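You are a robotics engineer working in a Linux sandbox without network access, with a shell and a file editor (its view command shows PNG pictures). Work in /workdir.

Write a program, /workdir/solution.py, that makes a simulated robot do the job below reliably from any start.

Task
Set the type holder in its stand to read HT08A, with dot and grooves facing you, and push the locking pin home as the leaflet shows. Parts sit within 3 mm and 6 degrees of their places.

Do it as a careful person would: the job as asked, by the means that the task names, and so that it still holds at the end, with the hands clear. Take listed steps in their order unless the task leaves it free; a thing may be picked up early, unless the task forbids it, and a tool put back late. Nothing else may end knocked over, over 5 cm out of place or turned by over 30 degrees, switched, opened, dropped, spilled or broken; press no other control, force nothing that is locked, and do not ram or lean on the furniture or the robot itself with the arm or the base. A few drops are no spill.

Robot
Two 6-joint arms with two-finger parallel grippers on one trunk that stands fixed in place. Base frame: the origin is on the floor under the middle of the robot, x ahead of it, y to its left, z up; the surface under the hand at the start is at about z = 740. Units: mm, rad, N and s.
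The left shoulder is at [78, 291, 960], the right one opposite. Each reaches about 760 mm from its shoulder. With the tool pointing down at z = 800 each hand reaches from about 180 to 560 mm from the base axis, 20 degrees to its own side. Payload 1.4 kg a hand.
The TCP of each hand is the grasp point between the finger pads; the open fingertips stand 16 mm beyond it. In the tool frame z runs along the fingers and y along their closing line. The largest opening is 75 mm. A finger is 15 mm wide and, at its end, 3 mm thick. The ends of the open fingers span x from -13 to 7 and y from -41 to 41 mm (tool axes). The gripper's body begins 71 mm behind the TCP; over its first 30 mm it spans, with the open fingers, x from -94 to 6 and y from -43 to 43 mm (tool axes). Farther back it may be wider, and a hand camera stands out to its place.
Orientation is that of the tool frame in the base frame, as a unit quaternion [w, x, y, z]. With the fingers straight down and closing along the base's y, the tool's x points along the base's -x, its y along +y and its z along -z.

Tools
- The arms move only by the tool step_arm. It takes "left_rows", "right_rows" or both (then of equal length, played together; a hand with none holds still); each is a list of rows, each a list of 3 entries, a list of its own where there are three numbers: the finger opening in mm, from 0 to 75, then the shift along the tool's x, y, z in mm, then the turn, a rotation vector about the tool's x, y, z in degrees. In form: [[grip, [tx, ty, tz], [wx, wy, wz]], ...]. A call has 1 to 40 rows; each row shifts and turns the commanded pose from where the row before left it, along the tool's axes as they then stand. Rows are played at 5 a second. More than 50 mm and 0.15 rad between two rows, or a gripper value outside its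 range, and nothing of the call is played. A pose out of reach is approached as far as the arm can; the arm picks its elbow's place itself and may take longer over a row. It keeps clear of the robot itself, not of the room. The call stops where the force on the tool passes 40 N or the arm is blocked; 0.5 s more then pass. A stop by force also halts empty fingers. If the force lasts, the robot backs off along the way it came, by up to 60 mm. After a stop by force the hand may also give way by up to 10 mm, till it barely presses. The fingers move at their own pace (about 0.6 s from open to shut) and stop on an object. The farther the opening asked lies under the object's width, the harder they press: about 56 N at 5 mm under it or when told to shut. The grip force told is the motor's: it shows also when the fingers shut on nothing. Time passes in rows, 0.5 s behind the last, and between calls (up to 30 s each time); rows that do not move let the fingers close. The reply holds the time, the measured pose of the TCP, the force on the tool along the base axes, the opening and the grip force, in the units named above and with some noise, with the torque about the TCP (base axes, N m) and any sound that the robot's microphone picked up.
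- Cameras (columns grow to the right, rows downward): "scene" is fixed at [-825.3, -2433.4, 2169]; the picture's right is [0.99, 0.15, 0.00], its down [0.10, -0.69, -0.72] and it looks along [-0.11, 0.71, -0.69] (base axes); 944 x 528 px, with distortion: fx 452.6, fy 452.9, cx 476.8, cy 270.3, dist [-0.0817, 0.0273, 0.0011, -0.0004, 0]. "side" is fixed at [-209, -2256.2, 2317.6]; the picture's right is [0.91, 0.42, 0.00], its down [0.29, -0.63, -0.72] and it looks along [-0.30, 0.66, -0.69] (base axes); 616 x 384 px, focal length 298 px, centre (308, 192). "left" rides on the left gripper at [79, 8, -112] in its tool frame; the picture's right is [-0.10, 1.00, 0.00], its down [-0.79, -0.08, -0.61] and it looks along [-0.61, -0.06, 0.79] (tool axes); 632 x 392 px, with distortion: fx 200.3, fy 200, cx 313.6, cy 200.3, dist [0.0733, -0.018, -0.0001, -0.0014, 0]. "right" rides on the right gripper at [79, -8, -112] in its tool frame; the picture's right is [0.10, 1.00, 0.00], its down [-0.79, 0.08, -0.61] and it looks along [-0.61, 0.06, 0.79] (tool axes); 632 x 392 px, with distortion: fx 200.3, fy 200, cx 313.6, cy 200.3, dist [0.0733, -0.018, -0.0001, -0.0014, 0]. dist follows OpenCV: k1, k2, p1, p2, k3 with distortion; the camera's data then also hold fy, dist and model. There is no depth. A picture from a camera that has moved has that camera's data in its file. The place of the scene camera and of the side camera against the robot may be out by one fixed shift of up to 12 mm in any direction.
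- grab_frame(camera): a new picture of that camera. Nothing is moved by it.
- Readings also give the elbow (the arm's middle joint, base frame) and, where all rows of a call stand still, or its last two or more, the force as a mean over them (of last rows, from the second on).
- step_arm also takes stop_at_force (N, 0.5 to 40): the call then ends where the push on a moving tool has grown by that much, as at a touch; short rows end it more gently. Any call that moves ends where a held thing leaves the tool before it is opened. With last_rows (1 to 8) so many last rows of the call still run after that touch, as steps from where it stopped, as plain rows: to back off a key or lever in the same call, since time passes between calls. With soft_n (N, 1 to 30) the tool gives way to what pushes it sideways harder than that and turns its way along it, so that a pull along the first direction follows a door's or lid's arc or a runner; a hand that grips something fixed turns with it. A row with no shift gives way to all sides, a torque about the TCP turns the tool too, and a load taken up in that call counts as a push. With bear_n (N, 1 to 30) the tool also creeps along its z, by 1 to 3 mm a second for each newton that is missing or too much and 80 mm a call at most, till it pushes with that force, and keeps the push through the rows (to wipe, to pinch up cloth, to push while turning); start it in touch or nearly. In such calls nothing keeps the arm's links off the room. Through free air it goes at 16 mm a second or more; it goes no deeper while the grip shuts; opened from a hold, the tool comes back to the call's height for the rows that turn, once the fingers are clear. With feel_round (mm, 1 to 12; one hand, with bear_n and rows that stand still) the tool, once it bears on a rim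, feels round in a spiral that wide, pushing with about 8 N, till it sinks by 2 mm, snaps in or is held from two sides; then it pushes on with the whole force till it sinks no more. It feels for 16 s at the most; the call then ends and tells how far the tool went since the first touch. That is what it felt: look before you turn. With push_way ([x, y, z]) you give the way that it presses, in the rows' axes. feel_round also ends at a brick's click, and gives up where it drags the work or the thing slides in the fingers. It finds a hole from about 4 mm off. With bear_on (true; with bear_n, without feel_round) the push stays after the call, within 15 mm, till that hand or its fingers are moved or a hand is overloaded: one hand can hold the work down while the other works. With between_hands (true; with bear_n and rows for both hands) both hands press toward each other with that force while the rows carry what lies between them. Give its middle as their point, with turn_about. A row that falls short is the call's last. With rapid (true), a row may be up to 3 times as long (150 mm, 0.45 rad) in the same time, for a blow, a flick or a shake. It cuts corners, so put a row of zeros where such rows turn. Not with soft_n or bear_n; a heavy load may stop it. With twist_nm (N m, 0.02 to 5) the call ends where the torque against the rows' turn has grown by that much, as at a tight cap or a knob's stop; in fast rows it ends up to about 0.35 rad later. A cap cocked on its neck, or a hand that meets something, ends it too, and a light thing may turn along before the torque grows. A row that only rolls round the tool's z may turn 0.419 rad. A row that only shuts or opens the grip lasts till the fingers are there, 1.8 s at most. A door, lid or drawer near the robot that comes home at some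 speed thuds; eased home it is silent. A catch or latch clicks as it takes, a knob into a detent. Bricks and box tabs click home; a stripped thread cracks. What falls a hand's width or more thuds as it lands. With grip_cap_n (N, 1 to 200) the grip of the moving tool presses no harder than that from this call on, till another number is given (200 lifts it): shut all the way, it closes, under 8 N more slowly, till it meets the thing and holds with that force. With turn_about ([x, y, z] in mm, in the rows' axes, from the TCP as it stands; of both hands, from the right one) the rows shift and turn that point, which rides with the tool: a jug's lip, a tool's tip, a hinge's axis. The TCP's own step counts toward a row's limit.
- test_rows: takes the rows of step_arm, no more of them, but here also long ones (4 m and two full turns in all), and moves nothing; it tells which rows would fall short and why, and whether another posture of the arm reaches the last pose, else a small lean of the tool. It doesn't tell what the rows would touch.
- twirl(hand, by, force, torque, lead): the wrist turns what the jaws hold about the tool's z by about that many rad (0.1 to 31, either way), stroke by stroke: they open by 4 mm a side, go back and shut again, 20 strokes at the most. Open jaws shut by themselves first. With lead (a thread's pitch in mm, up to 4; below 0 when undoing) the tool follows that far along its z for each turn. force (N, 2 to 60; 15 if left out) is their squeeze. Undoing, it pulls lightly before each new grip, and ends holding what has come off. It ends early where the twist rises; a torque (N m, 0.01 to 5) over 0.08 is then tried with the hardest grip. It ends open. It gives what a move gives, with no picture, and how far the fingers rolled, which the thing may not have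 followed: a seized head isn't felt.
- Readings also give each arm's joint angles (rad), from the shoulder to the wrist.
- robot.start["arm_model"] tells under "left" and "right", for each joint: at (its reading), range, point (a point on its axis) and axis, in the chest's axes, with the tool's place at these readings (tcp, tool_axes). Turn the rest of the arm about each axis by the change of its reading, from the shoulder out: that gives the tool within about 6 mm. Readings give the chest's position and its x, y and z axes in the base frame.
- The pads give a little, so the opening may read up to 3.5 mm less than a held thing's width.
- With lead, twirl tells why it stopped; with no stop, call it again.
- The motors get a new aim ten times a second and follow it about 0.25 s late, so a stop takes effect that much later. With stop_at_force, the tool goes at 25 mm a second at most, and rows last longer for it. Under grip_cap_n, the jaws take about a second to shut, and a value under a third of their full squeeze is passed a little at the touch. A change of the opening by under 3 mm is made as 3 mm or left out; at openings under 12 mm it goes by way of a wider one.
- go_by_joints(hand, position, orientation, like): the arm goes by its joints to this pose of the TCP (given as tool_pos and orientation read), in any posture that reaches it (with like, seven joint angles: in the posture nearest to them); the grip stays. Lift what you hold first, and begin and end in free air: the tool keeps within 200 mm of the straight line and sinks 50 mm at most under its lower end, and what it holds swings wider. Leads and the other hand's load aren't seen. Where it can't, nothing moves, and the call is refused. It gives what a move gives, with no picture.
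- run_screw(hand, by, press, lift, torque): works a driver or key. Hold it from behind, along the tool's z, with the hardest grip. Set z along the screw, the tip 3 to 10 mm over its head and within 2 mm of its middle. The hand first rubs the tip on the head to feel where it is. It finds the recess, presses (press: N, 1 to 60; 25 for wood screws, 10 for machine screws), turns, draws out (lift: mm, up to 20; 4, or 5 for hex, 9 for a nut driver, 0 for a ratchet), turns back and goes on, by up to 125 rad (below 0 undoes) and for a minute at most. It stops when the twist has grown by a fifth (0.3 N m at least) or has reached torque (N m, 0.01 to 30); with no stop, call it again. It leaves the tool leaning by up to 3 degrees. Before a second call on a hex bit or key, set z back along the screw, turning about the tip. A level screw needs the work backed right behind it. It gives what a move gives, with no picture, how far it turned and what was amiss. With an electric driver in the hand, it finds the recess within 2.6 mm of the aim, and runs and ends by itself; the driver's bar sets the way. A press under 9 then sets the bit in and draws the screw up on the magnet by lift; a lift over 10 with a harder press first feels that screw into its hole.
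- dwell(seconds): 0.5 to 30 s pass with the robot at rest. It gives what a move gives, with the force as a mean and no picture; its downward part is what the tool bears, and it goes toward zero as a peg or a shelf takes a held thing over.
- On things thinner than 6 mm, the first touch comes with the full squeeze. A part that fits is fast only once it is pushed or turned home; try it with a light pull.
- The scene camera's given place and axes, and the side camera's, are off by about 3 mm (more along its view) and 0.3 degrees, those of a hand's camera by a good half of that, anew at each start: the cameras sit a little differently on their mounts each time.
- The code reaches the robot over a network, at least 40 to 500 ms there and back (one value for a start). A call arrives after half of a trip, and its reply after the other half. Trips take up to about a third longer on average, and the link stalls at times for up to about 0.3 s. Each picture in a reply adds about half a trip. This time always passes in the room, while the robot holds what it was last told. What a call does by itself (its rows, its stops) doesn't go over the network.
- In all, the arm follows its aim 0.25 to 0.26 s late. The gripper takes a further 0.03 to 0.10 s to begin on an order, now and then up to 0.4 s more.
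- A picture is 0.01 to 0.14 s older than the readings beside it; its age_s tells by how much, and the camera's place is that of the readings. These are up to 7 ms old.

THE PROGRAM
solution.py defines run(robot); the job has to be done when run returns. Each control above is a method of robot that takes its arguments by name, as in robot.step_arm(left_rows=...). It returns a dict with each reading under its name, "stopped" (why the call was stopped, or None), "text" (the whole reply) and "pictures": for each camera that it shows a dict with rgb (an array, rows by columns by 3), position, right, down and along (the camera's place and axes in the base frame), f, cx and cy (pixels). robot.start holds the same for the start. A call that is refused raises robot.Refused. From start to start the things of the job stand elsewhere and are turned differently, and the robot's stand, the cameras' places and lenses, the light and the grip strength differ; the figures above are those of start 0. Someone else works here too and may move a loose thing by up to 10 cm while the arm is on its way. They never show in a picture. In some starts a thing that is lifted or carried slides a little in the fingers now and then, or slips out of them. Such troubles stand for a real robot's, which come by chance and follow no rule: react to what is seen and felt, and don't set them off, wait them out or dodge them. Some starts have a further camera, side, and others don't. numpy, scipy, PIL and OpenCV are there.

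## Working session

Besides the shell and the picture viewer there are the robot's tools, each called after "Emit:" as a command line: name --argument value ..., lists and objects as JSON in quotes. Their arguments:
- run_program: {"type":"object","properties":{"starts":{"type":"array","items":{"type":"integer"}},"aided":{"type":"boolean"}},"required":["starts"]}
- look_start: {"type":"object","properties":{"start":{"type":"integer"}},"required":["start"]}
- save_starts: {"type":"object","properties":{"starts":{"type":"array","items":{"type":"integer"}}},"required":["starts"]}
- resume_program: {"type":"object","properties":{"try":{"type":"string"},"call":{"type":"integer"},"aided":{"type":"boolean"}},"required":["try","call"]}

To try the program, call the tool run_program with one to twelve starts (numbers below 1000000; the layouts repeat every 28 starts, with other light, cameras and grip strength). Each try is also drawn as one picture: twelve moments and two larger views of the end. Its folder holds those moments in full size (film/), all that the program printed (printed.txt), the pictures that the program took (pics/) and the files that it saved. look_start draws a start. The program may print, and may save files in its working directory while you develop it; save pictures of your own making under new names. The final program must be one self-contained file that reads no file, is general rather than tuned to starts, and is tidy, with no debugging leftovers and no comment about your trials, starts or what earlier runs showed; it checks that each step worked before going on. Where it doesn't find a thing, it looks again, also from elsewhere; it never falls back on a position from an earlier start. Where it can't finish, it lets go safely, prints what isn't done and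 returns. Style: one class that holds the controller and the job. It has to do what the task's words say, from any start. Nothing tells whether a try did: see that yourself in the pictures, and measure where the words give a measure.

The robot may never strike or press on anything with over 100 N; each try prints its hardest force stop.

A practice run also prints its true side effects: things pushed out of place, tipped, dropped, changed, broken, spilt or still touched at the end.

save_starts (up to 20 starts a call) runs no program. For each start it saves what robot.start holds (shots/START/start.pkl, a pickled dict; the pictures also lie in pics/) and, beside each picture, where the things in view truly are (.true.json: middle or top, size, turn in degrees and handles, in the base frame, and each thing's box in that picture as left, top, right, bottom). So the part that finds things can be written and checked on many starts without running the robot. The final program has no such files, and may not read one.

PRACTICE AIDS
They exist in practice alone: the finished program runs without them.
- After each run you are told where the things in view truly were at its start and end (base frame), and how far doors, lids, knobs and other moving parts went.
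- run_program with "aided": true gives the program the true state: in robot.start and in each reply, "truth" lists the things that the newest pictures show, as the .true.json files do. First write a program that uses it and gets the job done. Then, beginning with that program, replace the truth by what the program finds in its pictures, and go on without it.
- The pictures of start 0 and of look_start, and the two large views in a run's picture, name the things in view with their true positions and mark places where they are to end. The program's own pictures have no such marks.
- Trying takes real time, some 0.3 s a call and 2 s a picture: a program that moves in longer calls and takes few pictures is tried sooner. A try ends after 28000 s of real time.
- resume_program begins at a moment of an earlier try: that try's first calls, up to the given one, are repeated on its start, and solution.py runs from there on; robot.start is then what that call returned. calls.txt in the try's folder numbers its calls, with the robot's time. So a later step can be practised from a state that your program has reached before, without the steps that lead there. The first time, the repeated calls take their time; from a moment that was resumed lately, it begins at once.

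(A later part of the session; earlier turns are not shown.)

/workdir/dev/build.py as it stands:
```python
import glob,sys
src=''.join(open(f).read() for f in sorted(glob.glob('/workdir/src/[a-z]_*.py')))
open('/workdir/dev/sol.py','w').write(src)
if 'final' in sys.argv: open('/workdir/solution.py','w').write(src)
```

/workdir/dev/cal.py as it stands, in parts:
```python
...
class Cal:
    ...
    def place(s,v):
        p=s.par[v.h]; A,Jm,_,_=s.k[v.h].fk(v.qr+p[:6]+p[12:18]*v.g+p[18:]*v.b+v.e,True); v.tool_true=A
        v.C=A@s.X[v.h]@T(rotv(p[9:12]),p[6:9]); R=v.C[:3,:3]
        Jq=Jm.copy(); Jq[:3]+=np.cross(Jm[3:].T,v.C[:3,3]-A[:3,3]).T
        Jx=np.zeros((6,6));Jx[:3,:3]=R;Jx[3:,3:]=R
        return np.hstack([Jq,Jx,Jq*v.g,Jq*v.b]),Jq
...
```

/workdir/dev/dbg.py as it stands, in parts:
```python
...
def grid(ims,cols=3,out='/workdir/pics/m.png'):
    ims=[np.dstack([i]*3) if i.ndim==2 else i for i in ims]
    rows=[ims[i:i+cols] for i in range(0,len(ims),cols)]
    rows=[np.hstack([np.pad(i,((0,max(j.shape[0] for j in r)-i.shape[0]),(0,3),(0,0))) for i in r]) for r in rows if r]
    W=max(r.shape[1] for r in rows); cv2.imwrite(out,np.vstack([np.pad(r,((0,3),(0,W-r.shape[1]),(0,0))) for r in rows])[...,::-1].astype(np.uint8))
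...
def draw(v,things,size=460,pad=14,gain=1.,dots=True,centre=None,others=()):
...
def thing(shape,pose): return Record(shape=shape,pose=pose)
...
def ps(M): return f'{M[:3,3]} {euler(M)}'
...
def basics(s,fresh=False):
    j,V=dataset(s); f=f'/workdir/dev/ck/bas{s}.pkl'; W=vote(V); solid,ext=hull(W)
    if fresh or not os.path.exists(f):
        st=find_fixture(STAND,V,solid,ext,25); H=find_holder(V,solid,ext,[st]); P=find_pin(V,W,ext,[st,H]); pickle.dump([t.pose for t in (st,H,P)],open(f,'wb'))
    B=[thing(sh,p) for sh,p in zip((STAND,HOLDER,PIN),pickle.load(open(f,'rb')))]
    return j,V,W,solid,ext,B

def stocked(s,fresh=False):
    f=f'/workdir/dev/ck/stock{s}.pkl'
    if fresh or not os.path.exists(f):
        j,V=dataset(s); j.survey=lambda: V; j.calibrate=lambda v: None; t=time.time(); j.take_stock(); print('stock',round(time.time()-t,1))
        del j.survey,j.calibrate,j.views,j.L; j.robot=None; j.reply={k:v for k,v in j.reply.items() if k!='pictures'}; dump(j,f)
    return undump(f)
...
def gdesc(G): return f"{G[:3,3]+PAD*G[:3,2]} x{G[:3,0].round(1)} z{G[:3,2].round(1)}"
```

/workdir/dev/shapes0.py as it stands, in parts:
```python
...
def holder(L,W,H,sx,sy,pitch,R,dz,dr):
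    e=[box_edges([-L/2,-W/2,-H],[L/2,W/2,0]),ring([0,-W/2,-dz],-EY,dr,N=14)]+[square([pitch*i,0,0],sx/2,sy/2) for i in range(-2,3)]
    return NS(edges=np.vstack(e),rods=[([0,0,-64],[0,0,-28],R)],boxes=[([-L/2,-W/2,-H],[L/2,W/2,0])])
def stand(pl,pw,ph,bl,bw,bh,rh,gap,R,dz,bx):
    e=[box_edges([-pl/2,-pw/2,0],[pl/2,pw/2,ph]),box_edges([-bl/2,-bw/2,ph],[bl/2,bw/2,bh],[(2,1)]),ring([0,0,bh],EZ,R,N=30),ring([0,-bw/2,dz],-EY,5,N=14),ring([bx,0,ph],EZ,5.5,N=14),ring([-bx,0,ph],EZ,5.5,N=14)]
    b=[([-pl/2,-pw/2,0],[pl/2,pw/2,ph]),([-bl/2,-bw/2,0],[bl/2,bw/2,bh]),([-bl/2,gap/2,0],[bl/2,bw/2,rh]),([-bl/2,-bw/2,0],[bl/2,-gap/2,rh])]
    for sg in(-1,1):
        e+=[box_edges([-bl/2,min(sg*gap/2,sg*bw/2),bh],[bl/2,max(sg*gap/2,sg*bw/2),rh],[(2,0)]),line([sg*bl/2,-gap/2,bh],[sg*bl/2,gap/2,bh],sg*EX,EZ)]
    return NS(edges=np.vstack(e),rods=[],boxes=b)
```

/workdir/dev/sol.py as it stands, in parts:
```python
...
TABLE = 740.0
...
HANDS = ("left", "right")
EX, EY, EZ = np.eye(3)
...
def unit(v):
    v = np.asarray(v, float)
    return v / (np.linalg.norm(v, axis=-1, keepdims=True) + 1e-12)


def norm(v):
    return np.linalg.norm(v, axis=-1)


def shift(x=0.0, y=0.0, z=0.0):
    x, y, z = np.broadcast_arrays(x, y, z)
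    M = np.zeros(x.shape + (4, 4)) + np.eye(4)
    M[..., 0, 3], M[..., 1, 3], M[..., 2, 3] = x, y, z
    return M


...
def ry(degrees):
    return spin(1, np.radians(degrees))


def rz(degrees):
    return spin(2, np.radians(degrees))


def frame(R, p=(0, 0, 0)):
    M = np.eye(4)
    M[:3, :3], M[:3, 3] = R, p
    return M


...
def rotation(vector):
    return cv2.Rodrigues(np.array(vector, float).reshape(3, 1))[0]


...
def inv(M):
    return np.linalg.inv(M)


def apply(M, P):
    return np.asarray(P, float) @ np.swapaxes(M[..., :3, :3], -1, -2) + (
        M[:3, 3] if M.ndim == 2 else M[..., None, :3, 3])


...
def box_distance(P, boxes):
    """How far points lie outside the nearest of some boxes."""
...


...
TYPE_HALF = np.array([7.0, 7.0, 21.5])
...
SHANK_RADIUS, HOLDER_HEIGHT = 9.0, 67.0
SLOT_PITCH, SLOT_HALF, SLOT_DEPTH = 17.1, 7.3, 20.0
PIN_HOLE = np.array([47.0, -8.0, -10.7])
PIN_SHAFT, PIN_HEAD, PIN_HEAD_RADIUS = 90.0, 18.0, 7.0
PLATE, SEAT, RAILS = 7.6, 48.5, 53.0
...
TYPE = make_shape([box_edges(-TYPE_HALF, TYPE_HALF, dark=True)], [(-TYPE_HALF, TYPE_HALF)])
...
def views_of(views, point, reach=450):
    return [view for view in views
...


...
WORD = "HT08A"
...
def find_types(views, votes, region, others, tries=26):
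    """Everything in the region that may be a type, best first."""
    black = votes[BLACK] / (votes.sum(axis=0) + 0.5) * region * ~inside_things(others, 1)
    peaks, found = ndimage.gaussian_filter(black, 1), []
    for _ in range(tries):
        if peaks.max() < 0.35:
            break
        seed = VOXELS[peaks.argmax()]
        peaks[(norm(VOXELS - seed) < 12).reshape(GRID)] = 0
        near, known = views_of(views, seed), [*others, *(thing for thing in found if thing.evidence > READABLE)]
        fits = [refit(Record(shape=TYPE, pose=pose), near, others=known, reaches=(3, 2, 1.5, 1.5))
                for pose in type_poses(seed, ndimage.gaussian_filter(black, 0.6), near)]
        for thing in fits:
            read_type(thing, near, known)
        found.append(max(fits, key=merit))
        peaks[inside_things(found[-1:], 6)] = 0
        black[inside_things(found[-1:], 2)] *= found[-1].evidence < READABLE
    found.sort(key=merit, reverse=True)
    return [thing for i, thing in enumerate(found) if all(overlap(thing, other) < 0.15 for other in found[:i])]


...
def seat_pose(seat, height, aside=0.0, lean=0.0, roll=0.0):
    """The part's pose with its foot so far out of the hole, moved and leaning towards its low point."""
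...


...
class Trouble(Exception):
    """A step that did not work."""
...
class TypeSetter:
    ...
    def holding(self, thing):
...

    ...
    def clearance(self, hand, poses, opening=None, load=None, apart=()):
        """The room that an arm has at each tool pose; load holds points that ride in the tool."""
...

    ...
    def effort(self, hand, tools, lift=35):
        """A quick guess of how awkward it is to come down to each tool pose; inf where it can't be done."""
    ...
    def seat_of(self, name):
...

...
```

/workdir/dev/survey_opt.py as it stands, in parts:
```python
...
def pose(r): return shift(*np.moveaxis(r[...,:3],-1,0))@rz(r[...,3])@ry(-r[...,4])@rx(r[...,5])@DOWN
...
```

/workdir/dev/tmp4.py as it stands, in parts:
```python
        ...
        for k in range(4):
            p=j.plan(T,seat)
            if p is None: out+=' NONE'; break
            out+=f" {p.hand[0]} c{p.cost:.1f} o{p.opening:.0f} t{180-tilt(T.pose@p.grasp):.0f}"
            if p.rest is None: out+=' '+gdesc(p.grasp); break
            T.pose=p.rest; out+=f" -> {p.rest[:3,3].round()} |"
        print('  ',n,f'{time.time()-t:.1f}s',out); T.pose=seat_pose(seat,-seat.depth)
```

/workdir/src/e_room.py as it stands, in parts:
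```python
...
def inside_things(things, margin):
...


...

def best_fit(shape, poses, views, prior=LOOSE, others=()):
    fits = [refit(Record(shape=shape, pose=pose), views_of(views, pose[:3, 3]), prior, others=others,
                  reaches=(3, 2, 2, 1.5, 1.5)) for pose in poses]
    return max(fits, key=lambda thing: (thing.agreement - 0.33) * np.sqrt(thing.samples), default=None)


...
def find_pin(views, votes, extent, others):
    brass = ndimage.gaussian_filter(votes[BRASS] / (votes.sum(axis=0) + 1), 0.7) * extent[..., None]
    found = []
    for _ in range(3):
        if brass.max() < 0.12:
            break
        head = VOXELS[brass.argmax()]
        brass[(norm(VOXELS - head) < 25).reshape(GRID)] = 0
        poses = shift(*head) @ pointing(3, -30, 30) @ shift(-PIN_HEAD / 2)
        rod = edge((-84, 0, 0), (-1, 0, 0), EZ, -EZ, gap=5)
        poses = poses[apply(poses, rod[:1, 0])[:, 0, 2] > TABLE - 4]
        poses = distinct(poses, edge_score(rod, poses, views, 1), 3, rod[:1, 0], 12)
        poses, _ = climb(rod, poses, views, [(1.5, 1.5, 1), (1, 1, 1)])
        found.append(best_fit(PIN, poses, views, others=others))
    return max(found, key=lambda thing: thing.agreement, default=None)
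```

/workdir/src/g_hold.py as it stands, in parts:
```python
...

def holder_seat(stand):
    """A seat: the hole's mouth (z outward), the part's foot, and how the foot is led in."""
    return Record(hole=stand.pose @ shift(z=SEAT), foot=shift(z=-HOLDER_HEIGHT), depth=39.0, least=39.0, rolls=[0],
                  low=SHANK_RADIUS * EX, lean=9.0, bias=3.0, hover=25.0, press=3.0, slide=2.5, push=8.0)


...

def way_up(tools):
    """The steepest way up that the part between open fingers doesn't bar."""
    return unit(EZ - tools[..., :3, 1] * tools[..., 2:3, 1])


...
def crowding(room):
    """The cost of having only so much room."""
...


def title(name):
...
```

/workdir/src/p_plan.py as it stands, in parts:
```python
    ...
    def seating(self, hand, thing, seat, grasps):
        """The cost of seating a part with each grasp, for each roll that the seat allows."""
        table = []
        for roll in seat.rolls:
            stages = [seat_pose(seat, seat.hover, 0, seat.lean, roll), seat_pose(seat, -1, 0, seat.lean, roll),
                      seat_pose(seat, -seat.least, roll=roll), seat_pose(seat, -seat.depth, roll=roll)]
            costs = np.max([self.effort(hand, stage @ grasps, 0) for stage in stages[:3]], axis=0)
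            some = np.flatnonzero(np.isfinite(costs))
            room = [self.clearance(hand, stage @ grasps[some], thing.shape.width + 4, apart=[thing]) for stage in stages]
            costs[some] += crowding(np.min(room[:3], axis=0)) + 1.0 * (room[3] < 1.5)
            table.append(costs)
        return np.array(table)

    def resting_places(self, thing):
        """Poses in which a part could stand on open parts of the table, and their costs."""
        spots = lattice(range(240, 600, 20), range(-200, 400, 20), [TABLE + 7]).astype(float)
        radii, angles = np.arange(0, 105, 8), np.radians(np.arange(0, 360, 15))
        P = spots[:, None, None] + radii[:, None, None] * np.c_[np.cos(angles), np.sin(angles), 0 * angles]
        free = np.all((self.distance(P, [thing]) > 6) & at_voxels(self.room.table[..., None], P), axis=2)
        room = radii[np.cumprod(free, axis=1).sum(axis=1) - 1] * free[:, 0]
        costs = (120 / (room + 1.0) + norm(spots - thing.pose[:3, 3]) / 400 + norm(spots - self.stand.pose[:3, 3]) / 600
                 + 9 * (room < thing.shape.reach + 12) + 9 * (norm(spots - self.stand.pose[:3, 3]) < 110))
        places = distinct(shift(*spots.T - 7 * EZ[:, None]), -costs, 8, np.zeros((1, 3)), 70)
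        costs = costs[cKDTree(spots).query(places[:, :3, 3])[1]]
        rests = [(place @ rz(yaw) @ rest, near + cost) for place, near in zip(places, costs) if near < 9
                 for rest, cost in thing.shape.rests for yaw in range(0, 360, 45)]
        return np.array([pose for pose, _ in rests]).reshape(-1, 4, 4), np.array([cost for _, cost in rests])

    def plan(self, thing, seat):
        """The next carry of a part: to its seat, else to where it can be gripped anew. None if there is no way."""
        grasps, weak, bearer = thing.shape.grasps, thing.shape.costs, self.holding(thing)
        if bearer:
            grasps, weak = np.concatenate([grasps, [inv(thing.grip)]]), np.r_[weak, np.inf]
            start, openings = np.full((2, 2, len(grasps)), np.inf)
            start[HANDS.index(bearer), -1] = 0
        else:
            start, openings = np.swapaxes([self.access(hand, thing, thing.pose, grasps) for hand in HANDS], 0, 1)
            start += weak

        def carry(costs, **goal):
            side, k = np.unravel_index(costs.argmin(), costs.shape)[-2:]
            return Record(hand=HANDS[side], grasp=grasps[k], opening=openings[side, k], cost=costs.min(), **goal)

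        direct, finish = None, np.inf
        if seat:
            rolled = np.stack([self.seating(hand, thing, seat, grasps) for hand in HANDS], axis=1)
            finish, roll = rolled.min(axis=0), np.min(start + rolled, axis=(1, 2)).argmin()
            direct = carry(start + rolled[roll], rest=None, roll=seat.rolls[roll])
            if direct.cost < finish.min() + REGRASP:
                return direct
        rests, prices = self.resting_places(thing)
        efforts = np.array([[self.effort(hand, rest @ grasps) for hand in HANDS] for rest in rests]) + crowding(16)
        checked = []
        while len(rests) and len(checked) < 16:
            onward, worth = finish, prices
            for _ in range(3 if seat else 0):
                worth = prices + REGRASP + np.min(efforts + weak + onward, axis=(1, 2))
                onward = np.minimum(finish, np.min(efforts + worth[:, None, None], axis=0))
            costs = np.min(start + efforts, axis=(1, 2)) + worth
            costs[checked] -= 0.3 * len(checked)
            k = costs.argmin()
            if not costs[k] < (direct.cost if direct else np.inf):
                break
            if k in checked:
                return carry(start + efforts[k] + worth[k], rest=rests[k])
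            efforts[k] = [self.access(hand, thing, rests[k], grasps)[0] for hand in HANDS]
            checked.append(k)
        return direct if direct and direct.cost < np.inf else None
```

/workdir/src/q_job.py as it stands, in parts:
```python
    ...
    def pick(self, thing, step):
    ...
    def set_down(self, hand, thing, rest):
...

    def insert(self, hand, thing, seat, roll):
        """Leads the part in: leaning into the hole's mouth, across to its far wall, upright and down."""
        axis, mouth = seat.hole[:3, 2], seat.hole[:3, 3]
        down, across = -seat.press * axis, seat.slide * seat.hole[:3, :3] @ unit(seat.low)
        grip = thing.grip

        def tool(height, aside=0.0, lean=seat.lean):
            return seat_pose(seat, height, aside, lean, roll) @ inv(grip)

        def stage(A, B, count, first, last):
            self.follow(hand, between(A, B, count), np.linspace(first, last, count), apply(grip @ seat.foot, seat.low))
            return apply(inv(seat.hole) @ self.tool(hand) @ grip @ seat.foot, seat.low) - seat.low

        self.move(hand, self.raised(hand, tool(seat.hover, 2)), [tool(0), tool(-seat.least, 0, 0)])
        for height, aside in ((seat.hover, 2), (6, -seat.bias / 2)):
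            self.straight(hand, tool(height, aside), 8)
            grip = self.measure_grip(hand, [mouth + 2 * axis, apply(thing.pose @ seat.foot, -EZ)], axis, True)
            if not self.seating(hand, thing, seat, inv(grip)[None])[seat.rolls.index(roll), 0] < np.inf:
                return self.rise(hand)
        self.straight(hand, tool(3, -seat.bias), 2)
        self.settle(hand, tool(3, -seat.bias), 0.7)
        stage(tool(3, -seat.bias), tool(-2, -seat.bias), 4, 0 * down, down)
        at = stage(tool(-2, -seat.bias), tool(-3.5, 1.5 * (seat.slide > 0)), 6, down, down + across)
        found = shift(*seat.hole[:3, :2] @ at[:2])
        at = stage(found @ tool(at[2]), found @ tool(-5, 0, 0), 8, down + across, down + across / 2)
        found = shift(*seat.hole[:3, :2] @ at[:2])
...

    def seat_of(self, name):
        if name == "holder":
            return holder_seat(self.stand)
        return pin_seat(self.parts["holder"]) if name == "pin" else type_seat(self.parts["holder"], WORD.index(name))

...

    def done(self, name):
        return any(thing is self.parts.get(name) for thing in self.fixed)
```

```bash
cd /workdir/dev; cat > tmp5.py <<'EOF'
from dbg import *
j=stocked(7)
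for n in ('holder','H'):
    T=j.parts[n]; seat=j.seat_of(n); T.pose=seat_pose(seat,-seat.depth)
T=j.parts['T']; seat=j.seat_of('T'); G=TYPE.grasps; h='left'
st=[seat_pose(seat, seat.hover, 0, seat.lean), seat_pose(seat, -1, 0, seat.lean),seat_pose(seat, -seat.least)]
E=np.array([j.effort(h,S@G,0) for S in st]); print(np.isfinite(E).sum(1)); ok=np.isfinite(E[2])
room=np.array([j.clearance(h,S@G[ok],18,apart=[T]) for S in st]).T
for g,e,r in zip(G[ok],E.T[ok],room):
    if r[2]>-.2: print(gdesc(g),e,r)
j,V,W,solid,ext,B=basics(8); print(j.T['pin'],ps(B[2].pose),B[2].pose@[-36,0,0,1])
vs=sorted(views_of(V,B[2].pose[:3,3]),key=lambda v:norm(v.pose[:3,3]-B[2].pose[:3,3]))[:4]; grid([draw(v,[B[2]],size=330) for v in vs],4)
EOF
python3 tmp5.py
```

```text
[ 72  72 246]
[-3.  0.  0.] x[-0.6  0.  -0.8] z[ 0.8  0.  -0.6] [ inf  inf 2.42] [25.25  1.84 -0.01]
[-3.  0.  0.] x[-0.8  0.  -0.6] z[ 0.6  0.  -0.8] [ inf  inf 1.77] [25.23  2.43  0.47]
[-3.  0.  0.] x[-0.9  0.  -0.5] z[ 0.5  0.  -0.9] [ inf  inf 1.65] [25.56  2.22  0.85]
[-3.  0.  6.] x[-0.5  0.  -0.9] z[ 0.9  0.  -0.5] [ inf  inf 3.35] [52.17  4.56  0.47]
[-3.  0.  6.] x[-0.6  0.  -0.8] z[ 0.8  0.  -0.6] [ inf  inf 2.45] [52.32  4.64  1.12]
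[-3.  0.  6.] x[-0.8  0.  -0.6] z[ 0.6  0.  -0.8] [ inf  inf 1.83] [52.73  5.26  1.33]
[-3.  0. 11.] x[-0.5  0.  -0.9] z[ 0.9  0.  -0.5] [ inf  inf 3.38] [57.12  8.3   1.38]
[-3.  0. 11.] x[-0.6  0.  -0.8] z[ 0.8  0.  -0.6] [ inf  inf 2.48] [57.27  8.9   2.11]
[-3.  0. 11.] x[-0.8  0.  -0.6] z[ 0.6  0.  -0.8] [ inf  inf 1.89] [57.68  8.35  2.  ]
[-3.  0. 15.] x[-0.5  0.  -0.9] z[ 0.9  0.  -0.5] [inf inf 3.4] [61.08 11.58  2.56]
[-3.  0. 15.] x[-0.6  0.  -0.8] z[ 0.8  0.  -0.6] [ inf  inf 2.51] [61.23 11.68  2.74]
[-3.  0. 15.] x[-0.8  0.  -0.6] z[ 0.6  0.  -0.8] [ inf  inf 1.96] [61.64 10.77  3.54]
[-3.  0. 18.] x[-0.5  0.  -0.9] z[ 0.9  0.  -0.5] [ inf  inf 3.42] [64.05 14.22  4.43]
[-3.  0. 18.] x[-0.6  0.  -0.8] z[ 0.8  0.  -0.6] [ inf  inf 2.53] [64.2  13.58  5.19]
[-3.  0. 18.] x[-0.8  0.  -0.6] z[ 0.6  0.  -0.8] [ inf  inf 2.03] [64.61 12.83  5.34]
[0. 0. 0.] x[-0.8  0.  -0.6] z[ 0.6  0.  -0.8] [ inf  inf 1.77] [25.85  3.72  0.47]
[0. 0. 0.] x[-0.9  0.  -0.5] z[ 0.5  0.  -0.9] [ inf  inf 1.69] [26.    5.2   0.85]
[0. 0. 6.] x[-0.5  0.  -0.9] z[ 0.9  0.  -0.5] [ inf  inf 3.33] [51.84  5.43  0.47]
[0. 0. 6.] x[-0.6  0.  -0.8] z[ 0.8  0.  -0.6] [ inf  inf 2.44] [51.99  7.03  1.12]
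[0. 0. 6.] x[-0.8  0.  -0.6] z[ 0.6  0.  -0.8] [ inf  inf 1.82] [52.4   7.23  1.33]
[ 0.  0. 11.] x[-0.5  0.  -0.9] z[ 0.9  0.  -0.5] [ inf  inf 3.35] [56.78  9.99  1.38]
[ 0.  0. 11.] x[-0.6  0.  -0.8] z[ 0.8  0.  -0.6] [ inf  inf 2.47] [56.94 10.37  2.59]
[ 0.  0. 11.] x[-0.8  0.  -0.6] z[ 0.6  0.  -0.8] [ inf  inf 1.89] [57.34 10.89  3.72]
[ 0.  0. 15.] x[-0.5  0.  -0.9] z[ 0.9  0.  -0.5] [ inf  inf 3.37] [60.74 12.92  4.2 ]
[ 0.  0. 15.] x[-0.6  0.  -0.8] z[ 0.8  0.  -0.6] [ inf  inf 2.49] [60.9  13.38  4.54]
[ 0.  0. 15.] x[-0.8  0.  -0.6] z[ 0.6  0.  -0.8] [ inf  inf 1.96] [61.3  13.02  4.72]
[ 0.  0. 18.] x[-0.5  0.  -0.9] z[ 0.9  0.  -0.5] [ inf  inf 3.39] [63.72 15.34  6.1 ]
[ 0.  0. 18.] x[-0.6  0.  -0.8] z[ 0.8  0.  -0.6] [ inf  inf 2.52] [63.87 15.72  6.33]
[ 0.  0. 18.] x[-0.8  0.  -0.6] z[ 0.6  0.  -0.8] [ inf  inf 2.02] [64.28 14.78  6.99]
[3. 0. 0.] x[-0.8  0.  -0.6] z[ 0.6  0.  -0.8] [ inf  inf 1.77] [26.78  5.07  0.47]
[3. 0. 0.] x[-0.9  0.  -0.5] z[ 0.5  0.  -0.9] [ inf  inf 1.74] [26.78  7.08  0.85]
[3. 0. 6.] x[-0.5  0.  -0.9] z[ 0.9  0.  -0.5] [ inf  inf 3.32] [51.51  6.31  0.47]
[3. 0. 6.] x[-0.6  0.  -0.8] z[ 0.8  0.  -0.6] [ inf  inf 2.43] [51.66  8.19  1.12]
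[3. 0. 6.] x[-0.8  0.  -0.6] z[ 0.6  0.  -0.8] [ inf  inf 1.82] [52.07  9.74  1.72]
[ 3.  0. 11.] x[-0.5  0.  -0.9] z[ 0.9  0.  -0.5] [ inf  inf 3.33] [56.45 10.54  1.59]
[ 3.  0. 11.] x[-0.6  0.  -0.8] z[ 0.8  0.  -0.6] [ inf  inf 2.46] [56.6  12.41  2.72]
[ 3.  0. 11.] x[-0.8  0.  -0.6] z[ 0.6  0.  -0.8] [ inf  inf 1.88] [57.01 12.72  4.57]
[ 3.  0. 15.] x[-0.5  0.  -0.9] z[ 0.9  0.  -0.5] [ inf  inf 3.35] [60.41 14.12  4.29]
[ 3.  0. 15.] x[-0.6  0.  -0.8] z[ 0.8  0.  -0.6] [ inf  inf 2.48] [60.56 15.02  6.26]
[ 3.  0. 15.] x[-0.8  0.  -0.6] z[ 0.6  0.  -0.8] [ inf  inf 1.95] [60.97 15.53  7.08]
[ 3.  0. 18.] x[-0.5  0.  -0.9] z[ 0.9  0.  -0.5] [ inf  inf 3.37] [63.38 16.92  7.09]
[ 3.  0. 18.] x[-0.6  0.  -0.8] z[ 0.8  0.  -0.6] [inf inf 2.5] [63.54 17.32  8.44]
[ 3.  0. 18.] x[-0.8  0.  -0.6] z[ 0.6  0.  -0.8] [ inf  inf 2.02] [63.94 17.05  8.75]
[-0. -3. 15.] x[-0.  -0.9 -0.3] z[ 0.   0.3 -0.9] [ inf  inf 0.54] [63.14  8.93  0.  ]
[-0. -3. 18.] x[-0.  -0.5 -0.9] z[ 0.   0.9 -0.5] [2.45 2.45 3.03] [64.02  9.82 -0.06]
[-0. -3. 18.] x[-0.  -0.6 -0.8] z[ 0.   0.8 -0.6] [1.67 1.66 2.12] [64.17  9.97 -0.08]
[-0. -3. 18.] x[-0.  -0.8 -0.6] z[ 0.   0.6 -0.8] [1.08 1.07 1.39] [64.58 10.38  0.17]
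[-0. -3. 18.] x[-0.  -0.9 -0.5] z[ 0.   0.5 -0.9] [0.8  0.71 0.85] [65.23 11.03  0.67]
[-0. -3. 18.] x[-0.  -0.9 -0.3] z[ 0.   0.3 -0.9] [ inf  inf 0.55] [66.1  11.91  1.65]
[ 0.  0. 18.] x[-0.  -0.5 -0.9] z[ 0.   0.9 -0.5] [2.45 2.45 3.03] [63.69  9.49 -0.06]
[ 0.  0. 18.] x[-0.  -0.6 -0.8] z[ 0.   0.8 -0.6] [1.67 1.67 2.12] [63.84  9.64 -0.08]
[ 0.  0. 18.] x[-0.  -0.8 -0.6] z[ 0.   0.6 -0.8] [1.09 1.07 1.39] [64.25 10.05  0.17]
[ 0.  0. 18.] x[-0.  -0.9 -0.5] z[ 0.   0.5 -0.9] [0.85 0.72 0.86] [64.9  10.7   0.67]
[ 0.  0. 18.] x[-0.  -0.9 -0.3] z[ 0.   0.3 -0.9] [ inf  inf 0.57] [65.77 11.58  1.41]
[ 0.  3. 18.] x[-0.  -0.5 -0.9] z[ 0.   0.9 -0.5] [2.45 2.45 3.03] [63.35  9.17 -0.06]
[ 0.  3. 18.] x[-0.  -0.6 -0.8] z[ 0.   0.8 -0.6] [1.67 1.67 2.12] [63.51  9.31 -0.08]
[ 0.  3. 18.] x[-0.  -0.8 -0.6] z[ 0.   0.6 -0.8] [1.09 1.07 1.4 ] [63.91  9.72  0.17]
[ 0.  3. 18.] x[-0.  -0.9 -0.5] z[ 0.   0.5 -0.9] [0.91 0.74 0.86] [64.56 10.37  0.67]
[ 0.  3. 18.] x[-0.  -0.9 -0.3] z[ 0.   0.3 -0.9] [ inf  inf 0.59] [65.44 11.25  1.41]
[ 3. -0.  0.] x[ 1.  -0.   0.2] z[ 0.2 -0.  -1. ] [ inf  inf 1.12] [27.77  2.25  1.33]
[ 3. -0.  0.] x[ 0.9 -0.   0.3] z[ 0.3 -0.  -0.9] [ inf  inf 0.81] [27.11  1.89  0.47]
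[ 3. -0.  0.] x[ 0.9 -0.   0.5] z[ 0.5 -0.  -0.9] [ inf  inf 1.12] [26.78 -0.07  0.2 ]
[ 3. -0.  6.] x[ 0.9 -0.   0.3] z[ 0.3 -0.  -0.9] [ inf  inf 0.86] [53.59  5.29  1.33]
[ 3. -0.  6.] x[ 0.9 -0.   0.5] z[ 0.5 -0.  -0.9] [ inf  inf 1.14] [52.72  3.68  0.47]
[ 3. -0.  6.] x[ 0.8 -0.   0.6] z[ 0.6 -0.  -0.8] [ inf  inf 1.69] [52.07  1.98  0.47]
[ 3. -0.  6.] x[ 0.6 -0.   0.8] z[ 0.8 -0.  -0.6] [ inf  inf 2.46] [30.49 -1.24  0.15]
[ 3. -0. 11.] x[ 0.9 -0.   0.3] z[ 0.3 -0.  -0.9] [ inf  inf 0.92] [58.54  9.8   2.  ]
[ 3. -0. 11.] x[ 0.9 -0.   0.5] z[ 0.5 -0.  -0.9] [ inf  inf 1.16] [57.66  8.    1.34]
[ 3. -0. 11.] x[ 0.8 -0.   0.6] z[ 0.6 -0.  -0.8] [inf inf 1.7] [57.01  6.49  0.48]
[ 3. -0. 11.] x[ 0.6 -0.   0.8] z[ 0.8 -0.  -0.6] [ inf  inf 2.47] [56.53  2.49  0.47]
[ 3. -0. 11.] x[ 0.5 -0.   0.9] z[ 0.9 -0.  -0.5] [ inf  inf 3.61] [47.95 -1.79  0.4 ]
[ 3. -0. 15.] x[ 0.9 -0.   0.3] z[ 0.3 -0.  -0.9] [ inf  inf 0.98] [62.5  13.39  3.8 ]
[ 3. -0. 15.] x[ 0.9 -0.   0.5] z[ 0.5 -0.  -0.9] [ inf  inf 1.18] [61.62 11.41  2.21]
[ 3. -0. 15.] x[ 0.8 -0.   0.6] z[ 0.6 -0.  -0.8] [ inf  inf 1.71] [60.97  9.86  1.36]
[ 3. -0. 15.] x[ 0.6 -0.   0.8] z[ 0.8 -0.  -0.6] [ inf  inf 2.48] [60.48  6.36  0.47]
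[ 3. -0. 15.] x[ 0.5 -0.   0.9] z[ 0.9 -0.  -0.5] [ inf  inf 3.61] [51.6   1.26  0.47]
[ 3. -0. 18.] x[ 0.9 -0.   0.3] z[ 0.3 -0.  -0.9] [ inf  inf 1.04] [65.47 15.79  6.55]
[ 3. -0. 18.] x[ 0.9 -0.   0.5] z[ 0.5 -0.  -0.9] [inf inf 1.2] [64.59 14.13  4.4 ]
[ 3. -0. 18.] x[ 0.8 -0.   0.6] z[ 0.6 -0.  -0.8] [ inf  inf 1.72] [63.94 12.4   2.89]
[ 3. -0. 18.] x[ 0.6 -0.   0.8] z[ 0.8 -0.  -0.6] [ inf  inf 2.49] [63.44  8.96  1.33]
[ 3. -0. 18.] x[ 0.5 -0.   0.9] z[ 0.9 -0.  -0.5] [ inf  inf 3.62] [54.36  4.22  0.47]
[0. 0. 0.] x[ 1.  -0.   0.2] z[ 0.2 -0.  -1. ] [ inf  inf 1.06] [27.29  1.41  1.33]
[0. 0. 0.] x[ 0.9 -0.   0.3] z[ 0.3 -0.  -0.9] [ inf  inf 0.81] [26.49 -0.35  0.48]
[0. 0. 0.] x[ 0.9 -0.   0.5] z[ 0.5 -0.  -0.9] [ inf  inf 1.12] [26.   -0.09  0.47]
[0. 0. 0.] x[ 0.8 -0.   0.6] z[ 0.6 -0.  -0.8] [ inf  inf 1.68] [25.85 -1.04 -0.15]
[0. 0. 6.] x[ 0.9 -0.   0.3] z[ 0.3 -0.  -0.9] [ inf  inf 0.86] [53.92  4.96  1.33]
[0. 0. 6.] x[ 0.9 -0.   0.5] z[ 0.5 -0.  -0.9] [ inf  inf 1.14] [53.05  2.61  1.33]
[0. 0. 6.] x[ 0.8 -0.   0.6] z[ 0.6 -0.  -0.8] [inf inf 1.7] [52.4   0.75  0.47]
[0. 0. 6.] x[ 0.6 -0.   0.8] z[ 0.8 -0.  -0.6] [ inf  inf 2.49] [30.59 -0.99  0.47]
[0. 0. 6.] x[ 0.5 -0.   0.9] z[ 0.9 -0.  -0.5] [ inf  inf 3.71] [25.02 -1.7   0.02]
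[ 0.  0. 11.] x[ 0.9 -0.   0.3] z[ 0.3 -0.  -0.9] [ inf  inf 0.92] [58.87  9.22  2.  ]
[ 0.  0. 11.] x[ 0.9 -0.   0.5] z[ 0.5 -0.  -0.9] [ inf  inf 1.17] [58.    7.56  1.34]
[ 0.  0. 11.] x[ 0.8 -0.   0.6] z[ 0.6 -0.  -0.8] [ inf  inf 1.71] [57.34  5.42  1.33]
[ 0.  0. 11.] x[ 0.6 -0.   0.8] z[ 0.8 -0.  -0.6] [inf inf 2.5] [56.94  3.46  0.47]
[ 0.  0. 11.] x[ 0.5 -0.   0.9] z[ 0.9 -0.  -0.5] [ inf  inf 3.71] [49.28 -0.37  0.47]
[ 0.  0. 15.] x[ 0.9 -0.   0.3] z[ 0.3 -0.  -0.9] [ inf  inf 0.98] [62.83 11.79  3.8 ]
[ 0.  0. 15.] x[ 0.9 -0.   0.5] z[ 0.5 -0.  -0.9] [ inf  inf 1.19] [61.96 11.08  2.2 ]
[ 0.  0. 15.] x[ 0.8 -0.   0.6] z[ 0.6 -0.  -0.8] [ inf  inf 1.72] [61.3   9.16  1.36]
[ 0.  0. 15.] x[ 0.6 -0.   0.8] z[ 0.8 -0.  -0.6] [ inf  inf 2.51] [60.9   6.97  1.33]
[ 0.  0. 15.] x[ 0.5 -0.   0.9] z[ 0.9 -0.  -0.5] [ inf  inf 3.72] [52.84  1.67  0.47]
[ 0.  0. 18.] x[ 0.9 -0.   0.3] z[ 0.3 -0.  -0.9] [ inf  inf 1.04] [65.8  13.91  5.78]
[ 0.  0. 18.] x[ 0.9 -0.   0.5] z[ 0.5 -0.  -0.9] [ inf  inf 1.21] [64.93 13.87  4.4 ]
[ 0.  0. 18.] x[ 0.8 -0.   0.6] z[ 0.6 -0.  -0.8] [ inf  inf 1.74] [64.28 11.85  2.65]
[ 0.  0. 18.] x[ 0.6 -0.   0.8] z[ 0.8 -0.  -0.6] [ inf  inf 2.52] [63.87  9.45  1.33]
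[ 0.  0. 18.] x[ 0.5 -0.   0.9] z[ 0.9 -0.  -0.5] [ inf  inf 3.72] [55.54  4.56  0.72]
[-3.  0.  0.] x[ 1.  -0.   0.2] z[ 0.2 -0.  -1. ] [ inf  inf 1.01] [27.14  1.75  1.33]
[-3.  0.  0.] x[ 0.9 -0.   0.3] z[ 0.3 -0.  -0.9] [ inf  inf 0.81] [26.21 -0.37  0.53]
[-3.  0.  0.] x[ 0.9 -0.   0.5] z[ 0.5 -0.  -0.9] [ inf  inf 1.13] [25.56 -0.11  0.47]
[-3.  0.  0.] x[ 0.8 -0.   0.6] z[ 0.6 -0.  -0.8] [ inf  inf 1.69] [25.23 -0.81  0.47]
[-3.  0.  0.] x[ 0.6 -0.   0.8] z[ 0.8 -0.  -0.6] [inf inf 2.5] [24.92 -1.15  0.35]
[-3.  0.  6.] x[ 0.9 -0.   0.3] z[ 0.3 -0.  -0.9] [ inf  inf 0.86] [54.25  4.68  1.42]
[-3.  0.  6.] x[ 0.9 -0.   0.5] z[ 0.5 -0.  -0.9] [ inf  inf 1.15] [53.38  2.94  1.33]
[-3.  0.  6.] x[ 0.8 -0.   0.6] z[ 0.6 -0.  -0.8] [ inf  inf 1.71] [52.73  0.68  0.87]
[-3.  0.  6.] x[ 0.6 -0.   0.8] z[ 0.8 -0.  -0.6] [ inf  inf 2.51] [30.88 -1.01  0.47]
[-3.  0.  6.] x[ 0.5 -0.   0.9] z[ 0.9 -0.  -0.5] [ inf  inf 3.86] [25.71 -1.04  0.47]
[-3.  0. 11.] x[ 0.9 -0.   0.3] z[ 0.3 -0.  -0.9] [ inf  inf 0.92] [59.2   6.91  2.  ]
[-3.  0. 11.] x[ 0.9 -0.   0.5] z[ 0.5 -0.  -0.9] [ inf  inf 1.18] [58.33  7.4   1.68]
[-3.  0. 11.] x[ 0.8 -0.   0.6] z[ 0.6 -0.  -0.8] [ inf  inf 1.72] [57.68  5.62  1.33]
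[-3.  0. 11.] x[ 0.6 -0.   0.8] z[ 0.8 -0.  -0.6] [ inf  inf 2.52] [57.27  3.52  1.33]
[-3.  0. 11.] x[ 0.5 -0.   0.9] z[ 0.9 -0.  -0.5] [ inf  inf 3.86] [50.74  0.2   0.47]
[-3.  0. 15.] x[ 0.9 -0.   0.3] z[ 0.3 -0.  -0.9] [ inf  inf 0.98] [63.16 10.06  3.  ]
[-3.  0. 15.] x[ 0.9 -0.   0.5] z[ 0.5 -0.  -0.9] [inf inf 1.2] [62.29 10.24  2.2 ]
[-3.  0. 15.] x[ 0.8 -0.   0.6] z[ 0.6 -0.  -0.8] [ inf  inf 1.74] [61.64  9.31  1.46]
[-3.  0. 15.] x[ 0.6 -0.   0.8] z[ 0.8 -0.  -0.6] [ inf  inf 2.53] [61.23  7.47  1.33]
[-3.  0. 15.] x[ 0.5 -0.   0.9] z[ 0.9 -0.  -0.5] [ inf  inf 3.87] [54.21  3.53  1.06]
[-3.  0. 18.] x[ 0.9 -0.   0.3] z[ 0.3 -0.  -0.9] [ inf  inf 1.04] [66.13 12.48  3.31]
[-3.  0. 18.] x[ 0.9 -0.   0.5] z[ 0.5 -0.  -0.9] [ inf  inf 1.22] [65.26 12.45  4.12]
[-3.  0. 18.] x[ 0.8 -0.   0.6] z[ 0.6 -0.  -0.8] [ inf  inf 1.75] [64.61 12.    2.65]
[-3.  0. 18.] x[ 0.6 -0.   0.8] z[ 0.8 -0.  -0.6] [ inf  inf 2.54] [64.2  10.09  1.33]
[-3.  0. 18.] x[ 0.5 -0.   0.9] z[ 0.9 -0.  -0.5] [ inf  inf 3.88] [56.85  5.71  1.33]
{'name': 'locking pin', 'centre': [395.0, 71.0, 759.0], 'size': [108.0, 14.0, 14.0], 'yaw': 80.0, 'tilt': 6, 'foot_top_z': [746.0, 772.0]} [405.47 105.77 761.16] [ 0.04 -2.12 80.08] [399.27  70.34 759.82   1.  ]
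```

View /workdir/pics/m.png

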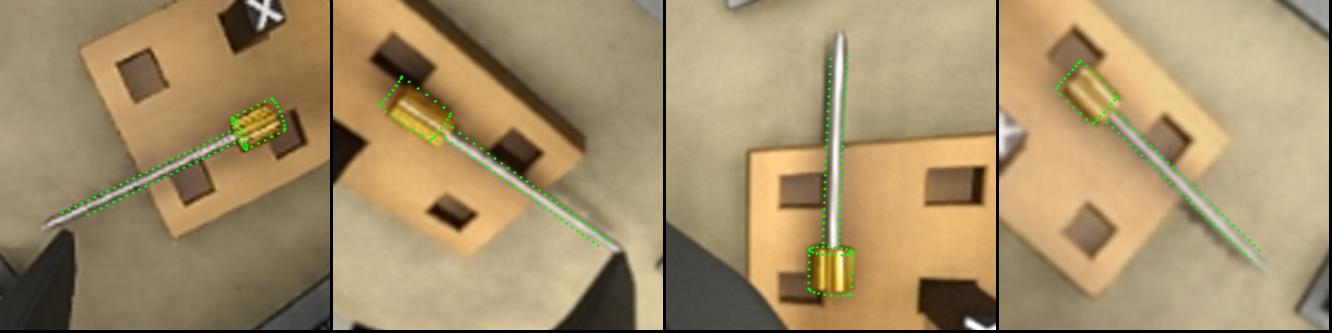

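```bash
cd /workdir; python3 - <<'EOF'
p='/workdir/src/g_hold.py'; s=open(p).read()
a=s.index("def holder_seat"); b=s.index("def way_up")
s=s[:a]+'''def holder_seats(stand):
    """Ways to seat a part: the hole's mouth (z outward), the part's foot, and how the foot is led in."""
    return [Record(hole=stand.pose @ shift(z=SEAT), foot=shift(z=-HOLDER_HEIGHT), depth=39.0, least=39.0, cost=0.0,
                   low=SHANK_RADIUS * way, lean=9.0, bias=3.0, hover=25.0, press=3.0, slide=2.5, push=8.0)
            for way in (EX, -EY)]


def type_seats(holder, slot):
    return [Record(hole=holder.pose @ shift((slot - 2) * SLOT_PITCH), foot=shift(z=-TYPE_HALF[2]), depth=SLOT_DEPTH,
                   least=8.0, cost=cost, low=np.array([7.0, back, 0]), lean=9.0, bias=3.5, hover=33.0,
                   press=1.5, slide=1.5, push=4.0) for back, cost in ((7, 0.0), (-7, 0.3))]


def pin_seats(holder):
    return [Record(hole=holder.pose @ shift(*PIN_HOLE) @ ry(90) @ rz(roll), foot=shift(-PIN_SHAFT) @ ry(90),
                   depth=PIN_SHAFT, least=PIN_SHAFT - 6, cost=0.0, low=0 * EX, lean=0.0, bias=0.0, hover=22.0,
                   press=2.0, slide=0.0, push=20.0) for roll in (0, -20, 20)]


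def seat_pose(seat, height, aside=0.0, lean=0.0):
    """The part's pose with its foot so far out of the hole, moved and leaning towards its low point."""
    way = unit(seat.low)
    return (seat.hole @ shift(*(seat.low + aside * way + height * EZ))
            @ frame(rotation(np.cross(EZ, way) * np.radians(lean))) @ shift(*-seat.low) @ inv(seat.foot))


'''+s[b:]
open(p,'w').write(s)
p='/workdir/src/p_plan.py'; s=open(p).read()
a=s.index('        """The cost of seating a part'); b=s.index("    def resting_places")
s=s[:a]+'''        """The cost of seating a part with each grasp."""
        stages = [seat_pose(seat, seat.hover, 0, seat.lean), seat_pose(seat, -1, 0, seat.lean),
                  seat_pose(seat, -seat.least), seat_pose(seat, -seat.depth)]
        costs = seat.cost + np.max([self.effort(hand, stage @ grasps, 0) for stage in stages[:3]], axis=0)
        some = np.flatnonzero(np.isfinite(costs))
        room = [self.clearance(hand, stage @ grasps[some], thing.shape.width + 4, apart=[thing]) for stage in stages]
        costs[some] += crowding(np.min(room[:3], axis=0)) + 1.0 * (room[3] < 1.5)
        return costs

'''+s[b:]
s=s.replace("def plan(self, thing, seat):","def plan(self, thing, seats):")
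a=s.index("        if seat:\n"); b=s.index("            if direct.cost < finish.min()")
s=s[:a]+'''        if seats:
            ways = np.array([[self.seating(hand, thing, seat, grasps) for hand in HANDS] for seat in seats])
            finish, k = ways.min(axis=0), np.min(start + ways, axis=(1, 2)).argmin()
            direct = carry(start + ways[k], seat=seats[k])
'''+s[b:]
s=s.replace("range(3 if seat else 0)","range(3 if seats else 0)").replace("rest=rests[k])","seat=None, rest=rests[k])")
open(p,'w').write(s)
p='/workdir/src/q_job.py'; s=open(p).read()
s=s.replace("def insert(self, hand, thing, seat, roll):","def insert(self, hand, thing, seat):").replace("aside, lean, roll) @","aside, lean) @").replace("[seat.rolls.index(roll), 0] <","[0] <")
a=s.index("    def seat_of"); b=s.index("    def done")
s=s[:a]+'''    def seats(self, name):
        if name == "holder":
            return holder_seats(self.stand)
        return pin_seats(self.parts["holder"]) if name == "pin" else type_seats(self.parts["holder"], WORD.index(name))

    def carry(self, thing, seats=()):
        """One carry of a part towards its seat or, without one, to an open place."""
        step = self.plan(thing, seats)
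        if step is None:
            raise Trouble(f"no way to grip the {title(thing.name)}")
        if not self.holding(thing):
            self.pick(thing, step)
        if step.seat:
            self.insert(step.hand, thing, step.seat)
        else:
            self.set_down(step.hand, thing, step.rest)

'''+s[b:]
open(p,'w').write(s)
p='/workdir/src/e_room.py'; s=open(p).read()
s=s.replace('''    return max(fits, key=lambda thing: (thing.agreement - 0.33) * np.sqrt(thing.samples), default=None)
''','''    for thing in fits:
        thing.agreement -= 0.04 * max(sunk(thing, others) - 3.5, 0)
    return max(fits, key=lambda thing: (thing.agreement - 0.33) * np.sqrt(thing.samples), default=None)
''').replace('''def best_fit(''','''def sunk(thing, others):
    """How deep a thing's pose puts it into the table or into other things."""
    P = apply(thing.pose, thing.shape.skin)
    return max([TABLE - P[:, 2].min()] + [-box_distance(apply(inv(o.pose), P), o.shape.boxes).min() for o in others])


def best_fit(''')
s=s.replace('''0.7) * extent[..., None]
    found = []''','''0.7) * extent[..., None]
    brass[inside_things(others, 2)] = 0
    found = []''')
open(p,'w').write(s)
EOF
python3 dev/build.py; cd dev; sed -i 's/seat=j.seat_of(n)/seats=j.seats(n); seat=seats[0]/; s/j.plan(T,seat)/j.plan(T,seats)/; s/if p.rest is None/if p.seat/; s/out+=. .+gdesc(p.grasp); break/break/' tmp4.py; sed -i "s/print('  ',n,f'{time.time()-t:.1f}s',out)/print(' ;',n,f'{time.time()-t:.0f}s',out,end='')/" tmp4.py; rm ck/stock*; (python3 tmp4.py 4 7 14 3 > /tmp/a.txt &  python3 tmp4.py 6 8 9 20 25 > /tmp/b.txt; wait); cat /tmp/a.txt /tmp/b.txt | sed 's/ -> \[[^]]*\]//g'
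```

```text
[2592, 2376, 1944] [(np.float64(1.2), np.float64(3.8)), (np.float64(1.6), np.float64(6.8)), (np.float64(2.1), np.float64(9.1))]
stock 20.2
4 hpVTX0A8MH 14
 ; holder 3s  l c42.4 o35 t56 | l c21.2 o43 t10 | l c9.4 o43 t50 ; H 3s  l c4.1 o30 t9 ; T 1s  l c4.6 o30 t9 ; 0 2s  l c7.5 o30 t19 ; 8 2s  r c5.9 o30 t32 ; A 2s  l c13.5 o30 t2 | l c4.5 o30 t10 ; pin 1s  r c11.5 o30 t27stock 17.3
7 hpTAXM8V0?H 13
 ; holder 1s  NONE ; H 0s  NONE ; T 1s  l c8.0 o30 t40 ; 0 1s  l c6.9 o30 t20 ; 8 1s  l c9.1 o30 t20 ; A 1s  l c7.5 o30 t20 ; pin 1s  l c10.0 o30 t25stock 17.1
14 hpVXMTHA8? 15
 ; holder 0s  l c4.6 o43 t1 ; H 1s  l c3.4 o30 t1 ; T 2s  l c5.5 o30 t21 ; 8 1s  l c4.5 o30 t31 ; A 3s  r c24.1 o22 t43 | l c4.7 o30 t10 ; pin 1s  l c11.9 o22 t13stock 16.7
3 hpHVT8MX0A 14
 ; holder 3s  r c41.6 o43 t40 | r c19.2 o43 t50 | r c5.5 o43 t20 ; H 1s  r c4.5 o30 t31 ; T 1s  l c6.4 o30 t9 ; 0 2s  l c4.6 o30 t10 ; 8 1s  r c5.9 o30 t31 ; A 2s  l c5.4 o30 t20 ; pin 1s  r c11.8 o30 t26[2592, 2376, 1944] [(np.float64(1.2), np.float64(3.8)), (np.float64(1.6), np.float64(6.8)), (np.float64(2.1), np.float64(9.1))]
stock 18.2
6 hp8THV0XM 13
 ; holder 0s  l c5.5 o43 t10 ; H 3s  r c9.6 o22 t41 ; T 1s  l c5.8 o30 t31 ; 0 2s  r c5.1 o30 t9 ; 8 2s  r c4.3 o30 t11 ; pin 1s  l c7.1 o30 t11stock 18.9
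8 hpAVXHTM0? 14
 ; holder 0s  l c4.8 o43 t1 ; H 1s  l c4.1 o30 t20 ; T 2s  l c9.9 o22 t9 ; 0 1s  l c8.3 o30 t22 ; A 1s  l c6.1 o30 t40 ; pin 2s  l c9.9 o30 t12stock 18.8
9 hpA8H0VMXT 13
 ; holder 1s  r c20.9 o43 t40 | l c7.5 o43 t40 ; H 1s  l c4.0 o30 t20 ; T 2s  l c16.3 o30 t32 | l c4.4 o30 t10 ; 0 1s  l c4.4 o30 t8 ; 8 1s  l c4.6 o30 t10 ; A 1s  l c4.9 o30 t20 ; pin 1s  r c14.8 o22 t28stock 18.5
20 hpTAVX0?H8 14
 ; holder 2s  l c26.6 o43 t55 | l c7.6 o43 t50 ; H 1s  l c3.7 o30 t1 ; T 1s  r c7.2 o30 t40 ; 0 2s  l c6.5 o30 t9 ; 8 2s  l c4.5 o30 t1 ; A 1s  r c6.3 o30 t31 ; pin 1s  l c7.0 o30 t13stock 16.5
25 hpVAMX8HT0? 14
 ; holder 3s  l c53.3 o35 t56 | l c30.0 o43 t10 | l c19.0 o43 t40 | l c5.2 o43 t0 ; H 1s  l c3.7 o30 t0 ; T 1s  l c10.0 o22 t31 ; 0 1s  l c4.9 o30 t10 ; 8 1s  l c5.0 o30 t10 ; A 1s  l c5.3 o30 t20 ; pin 1s  r c12.2 o30 t27
```

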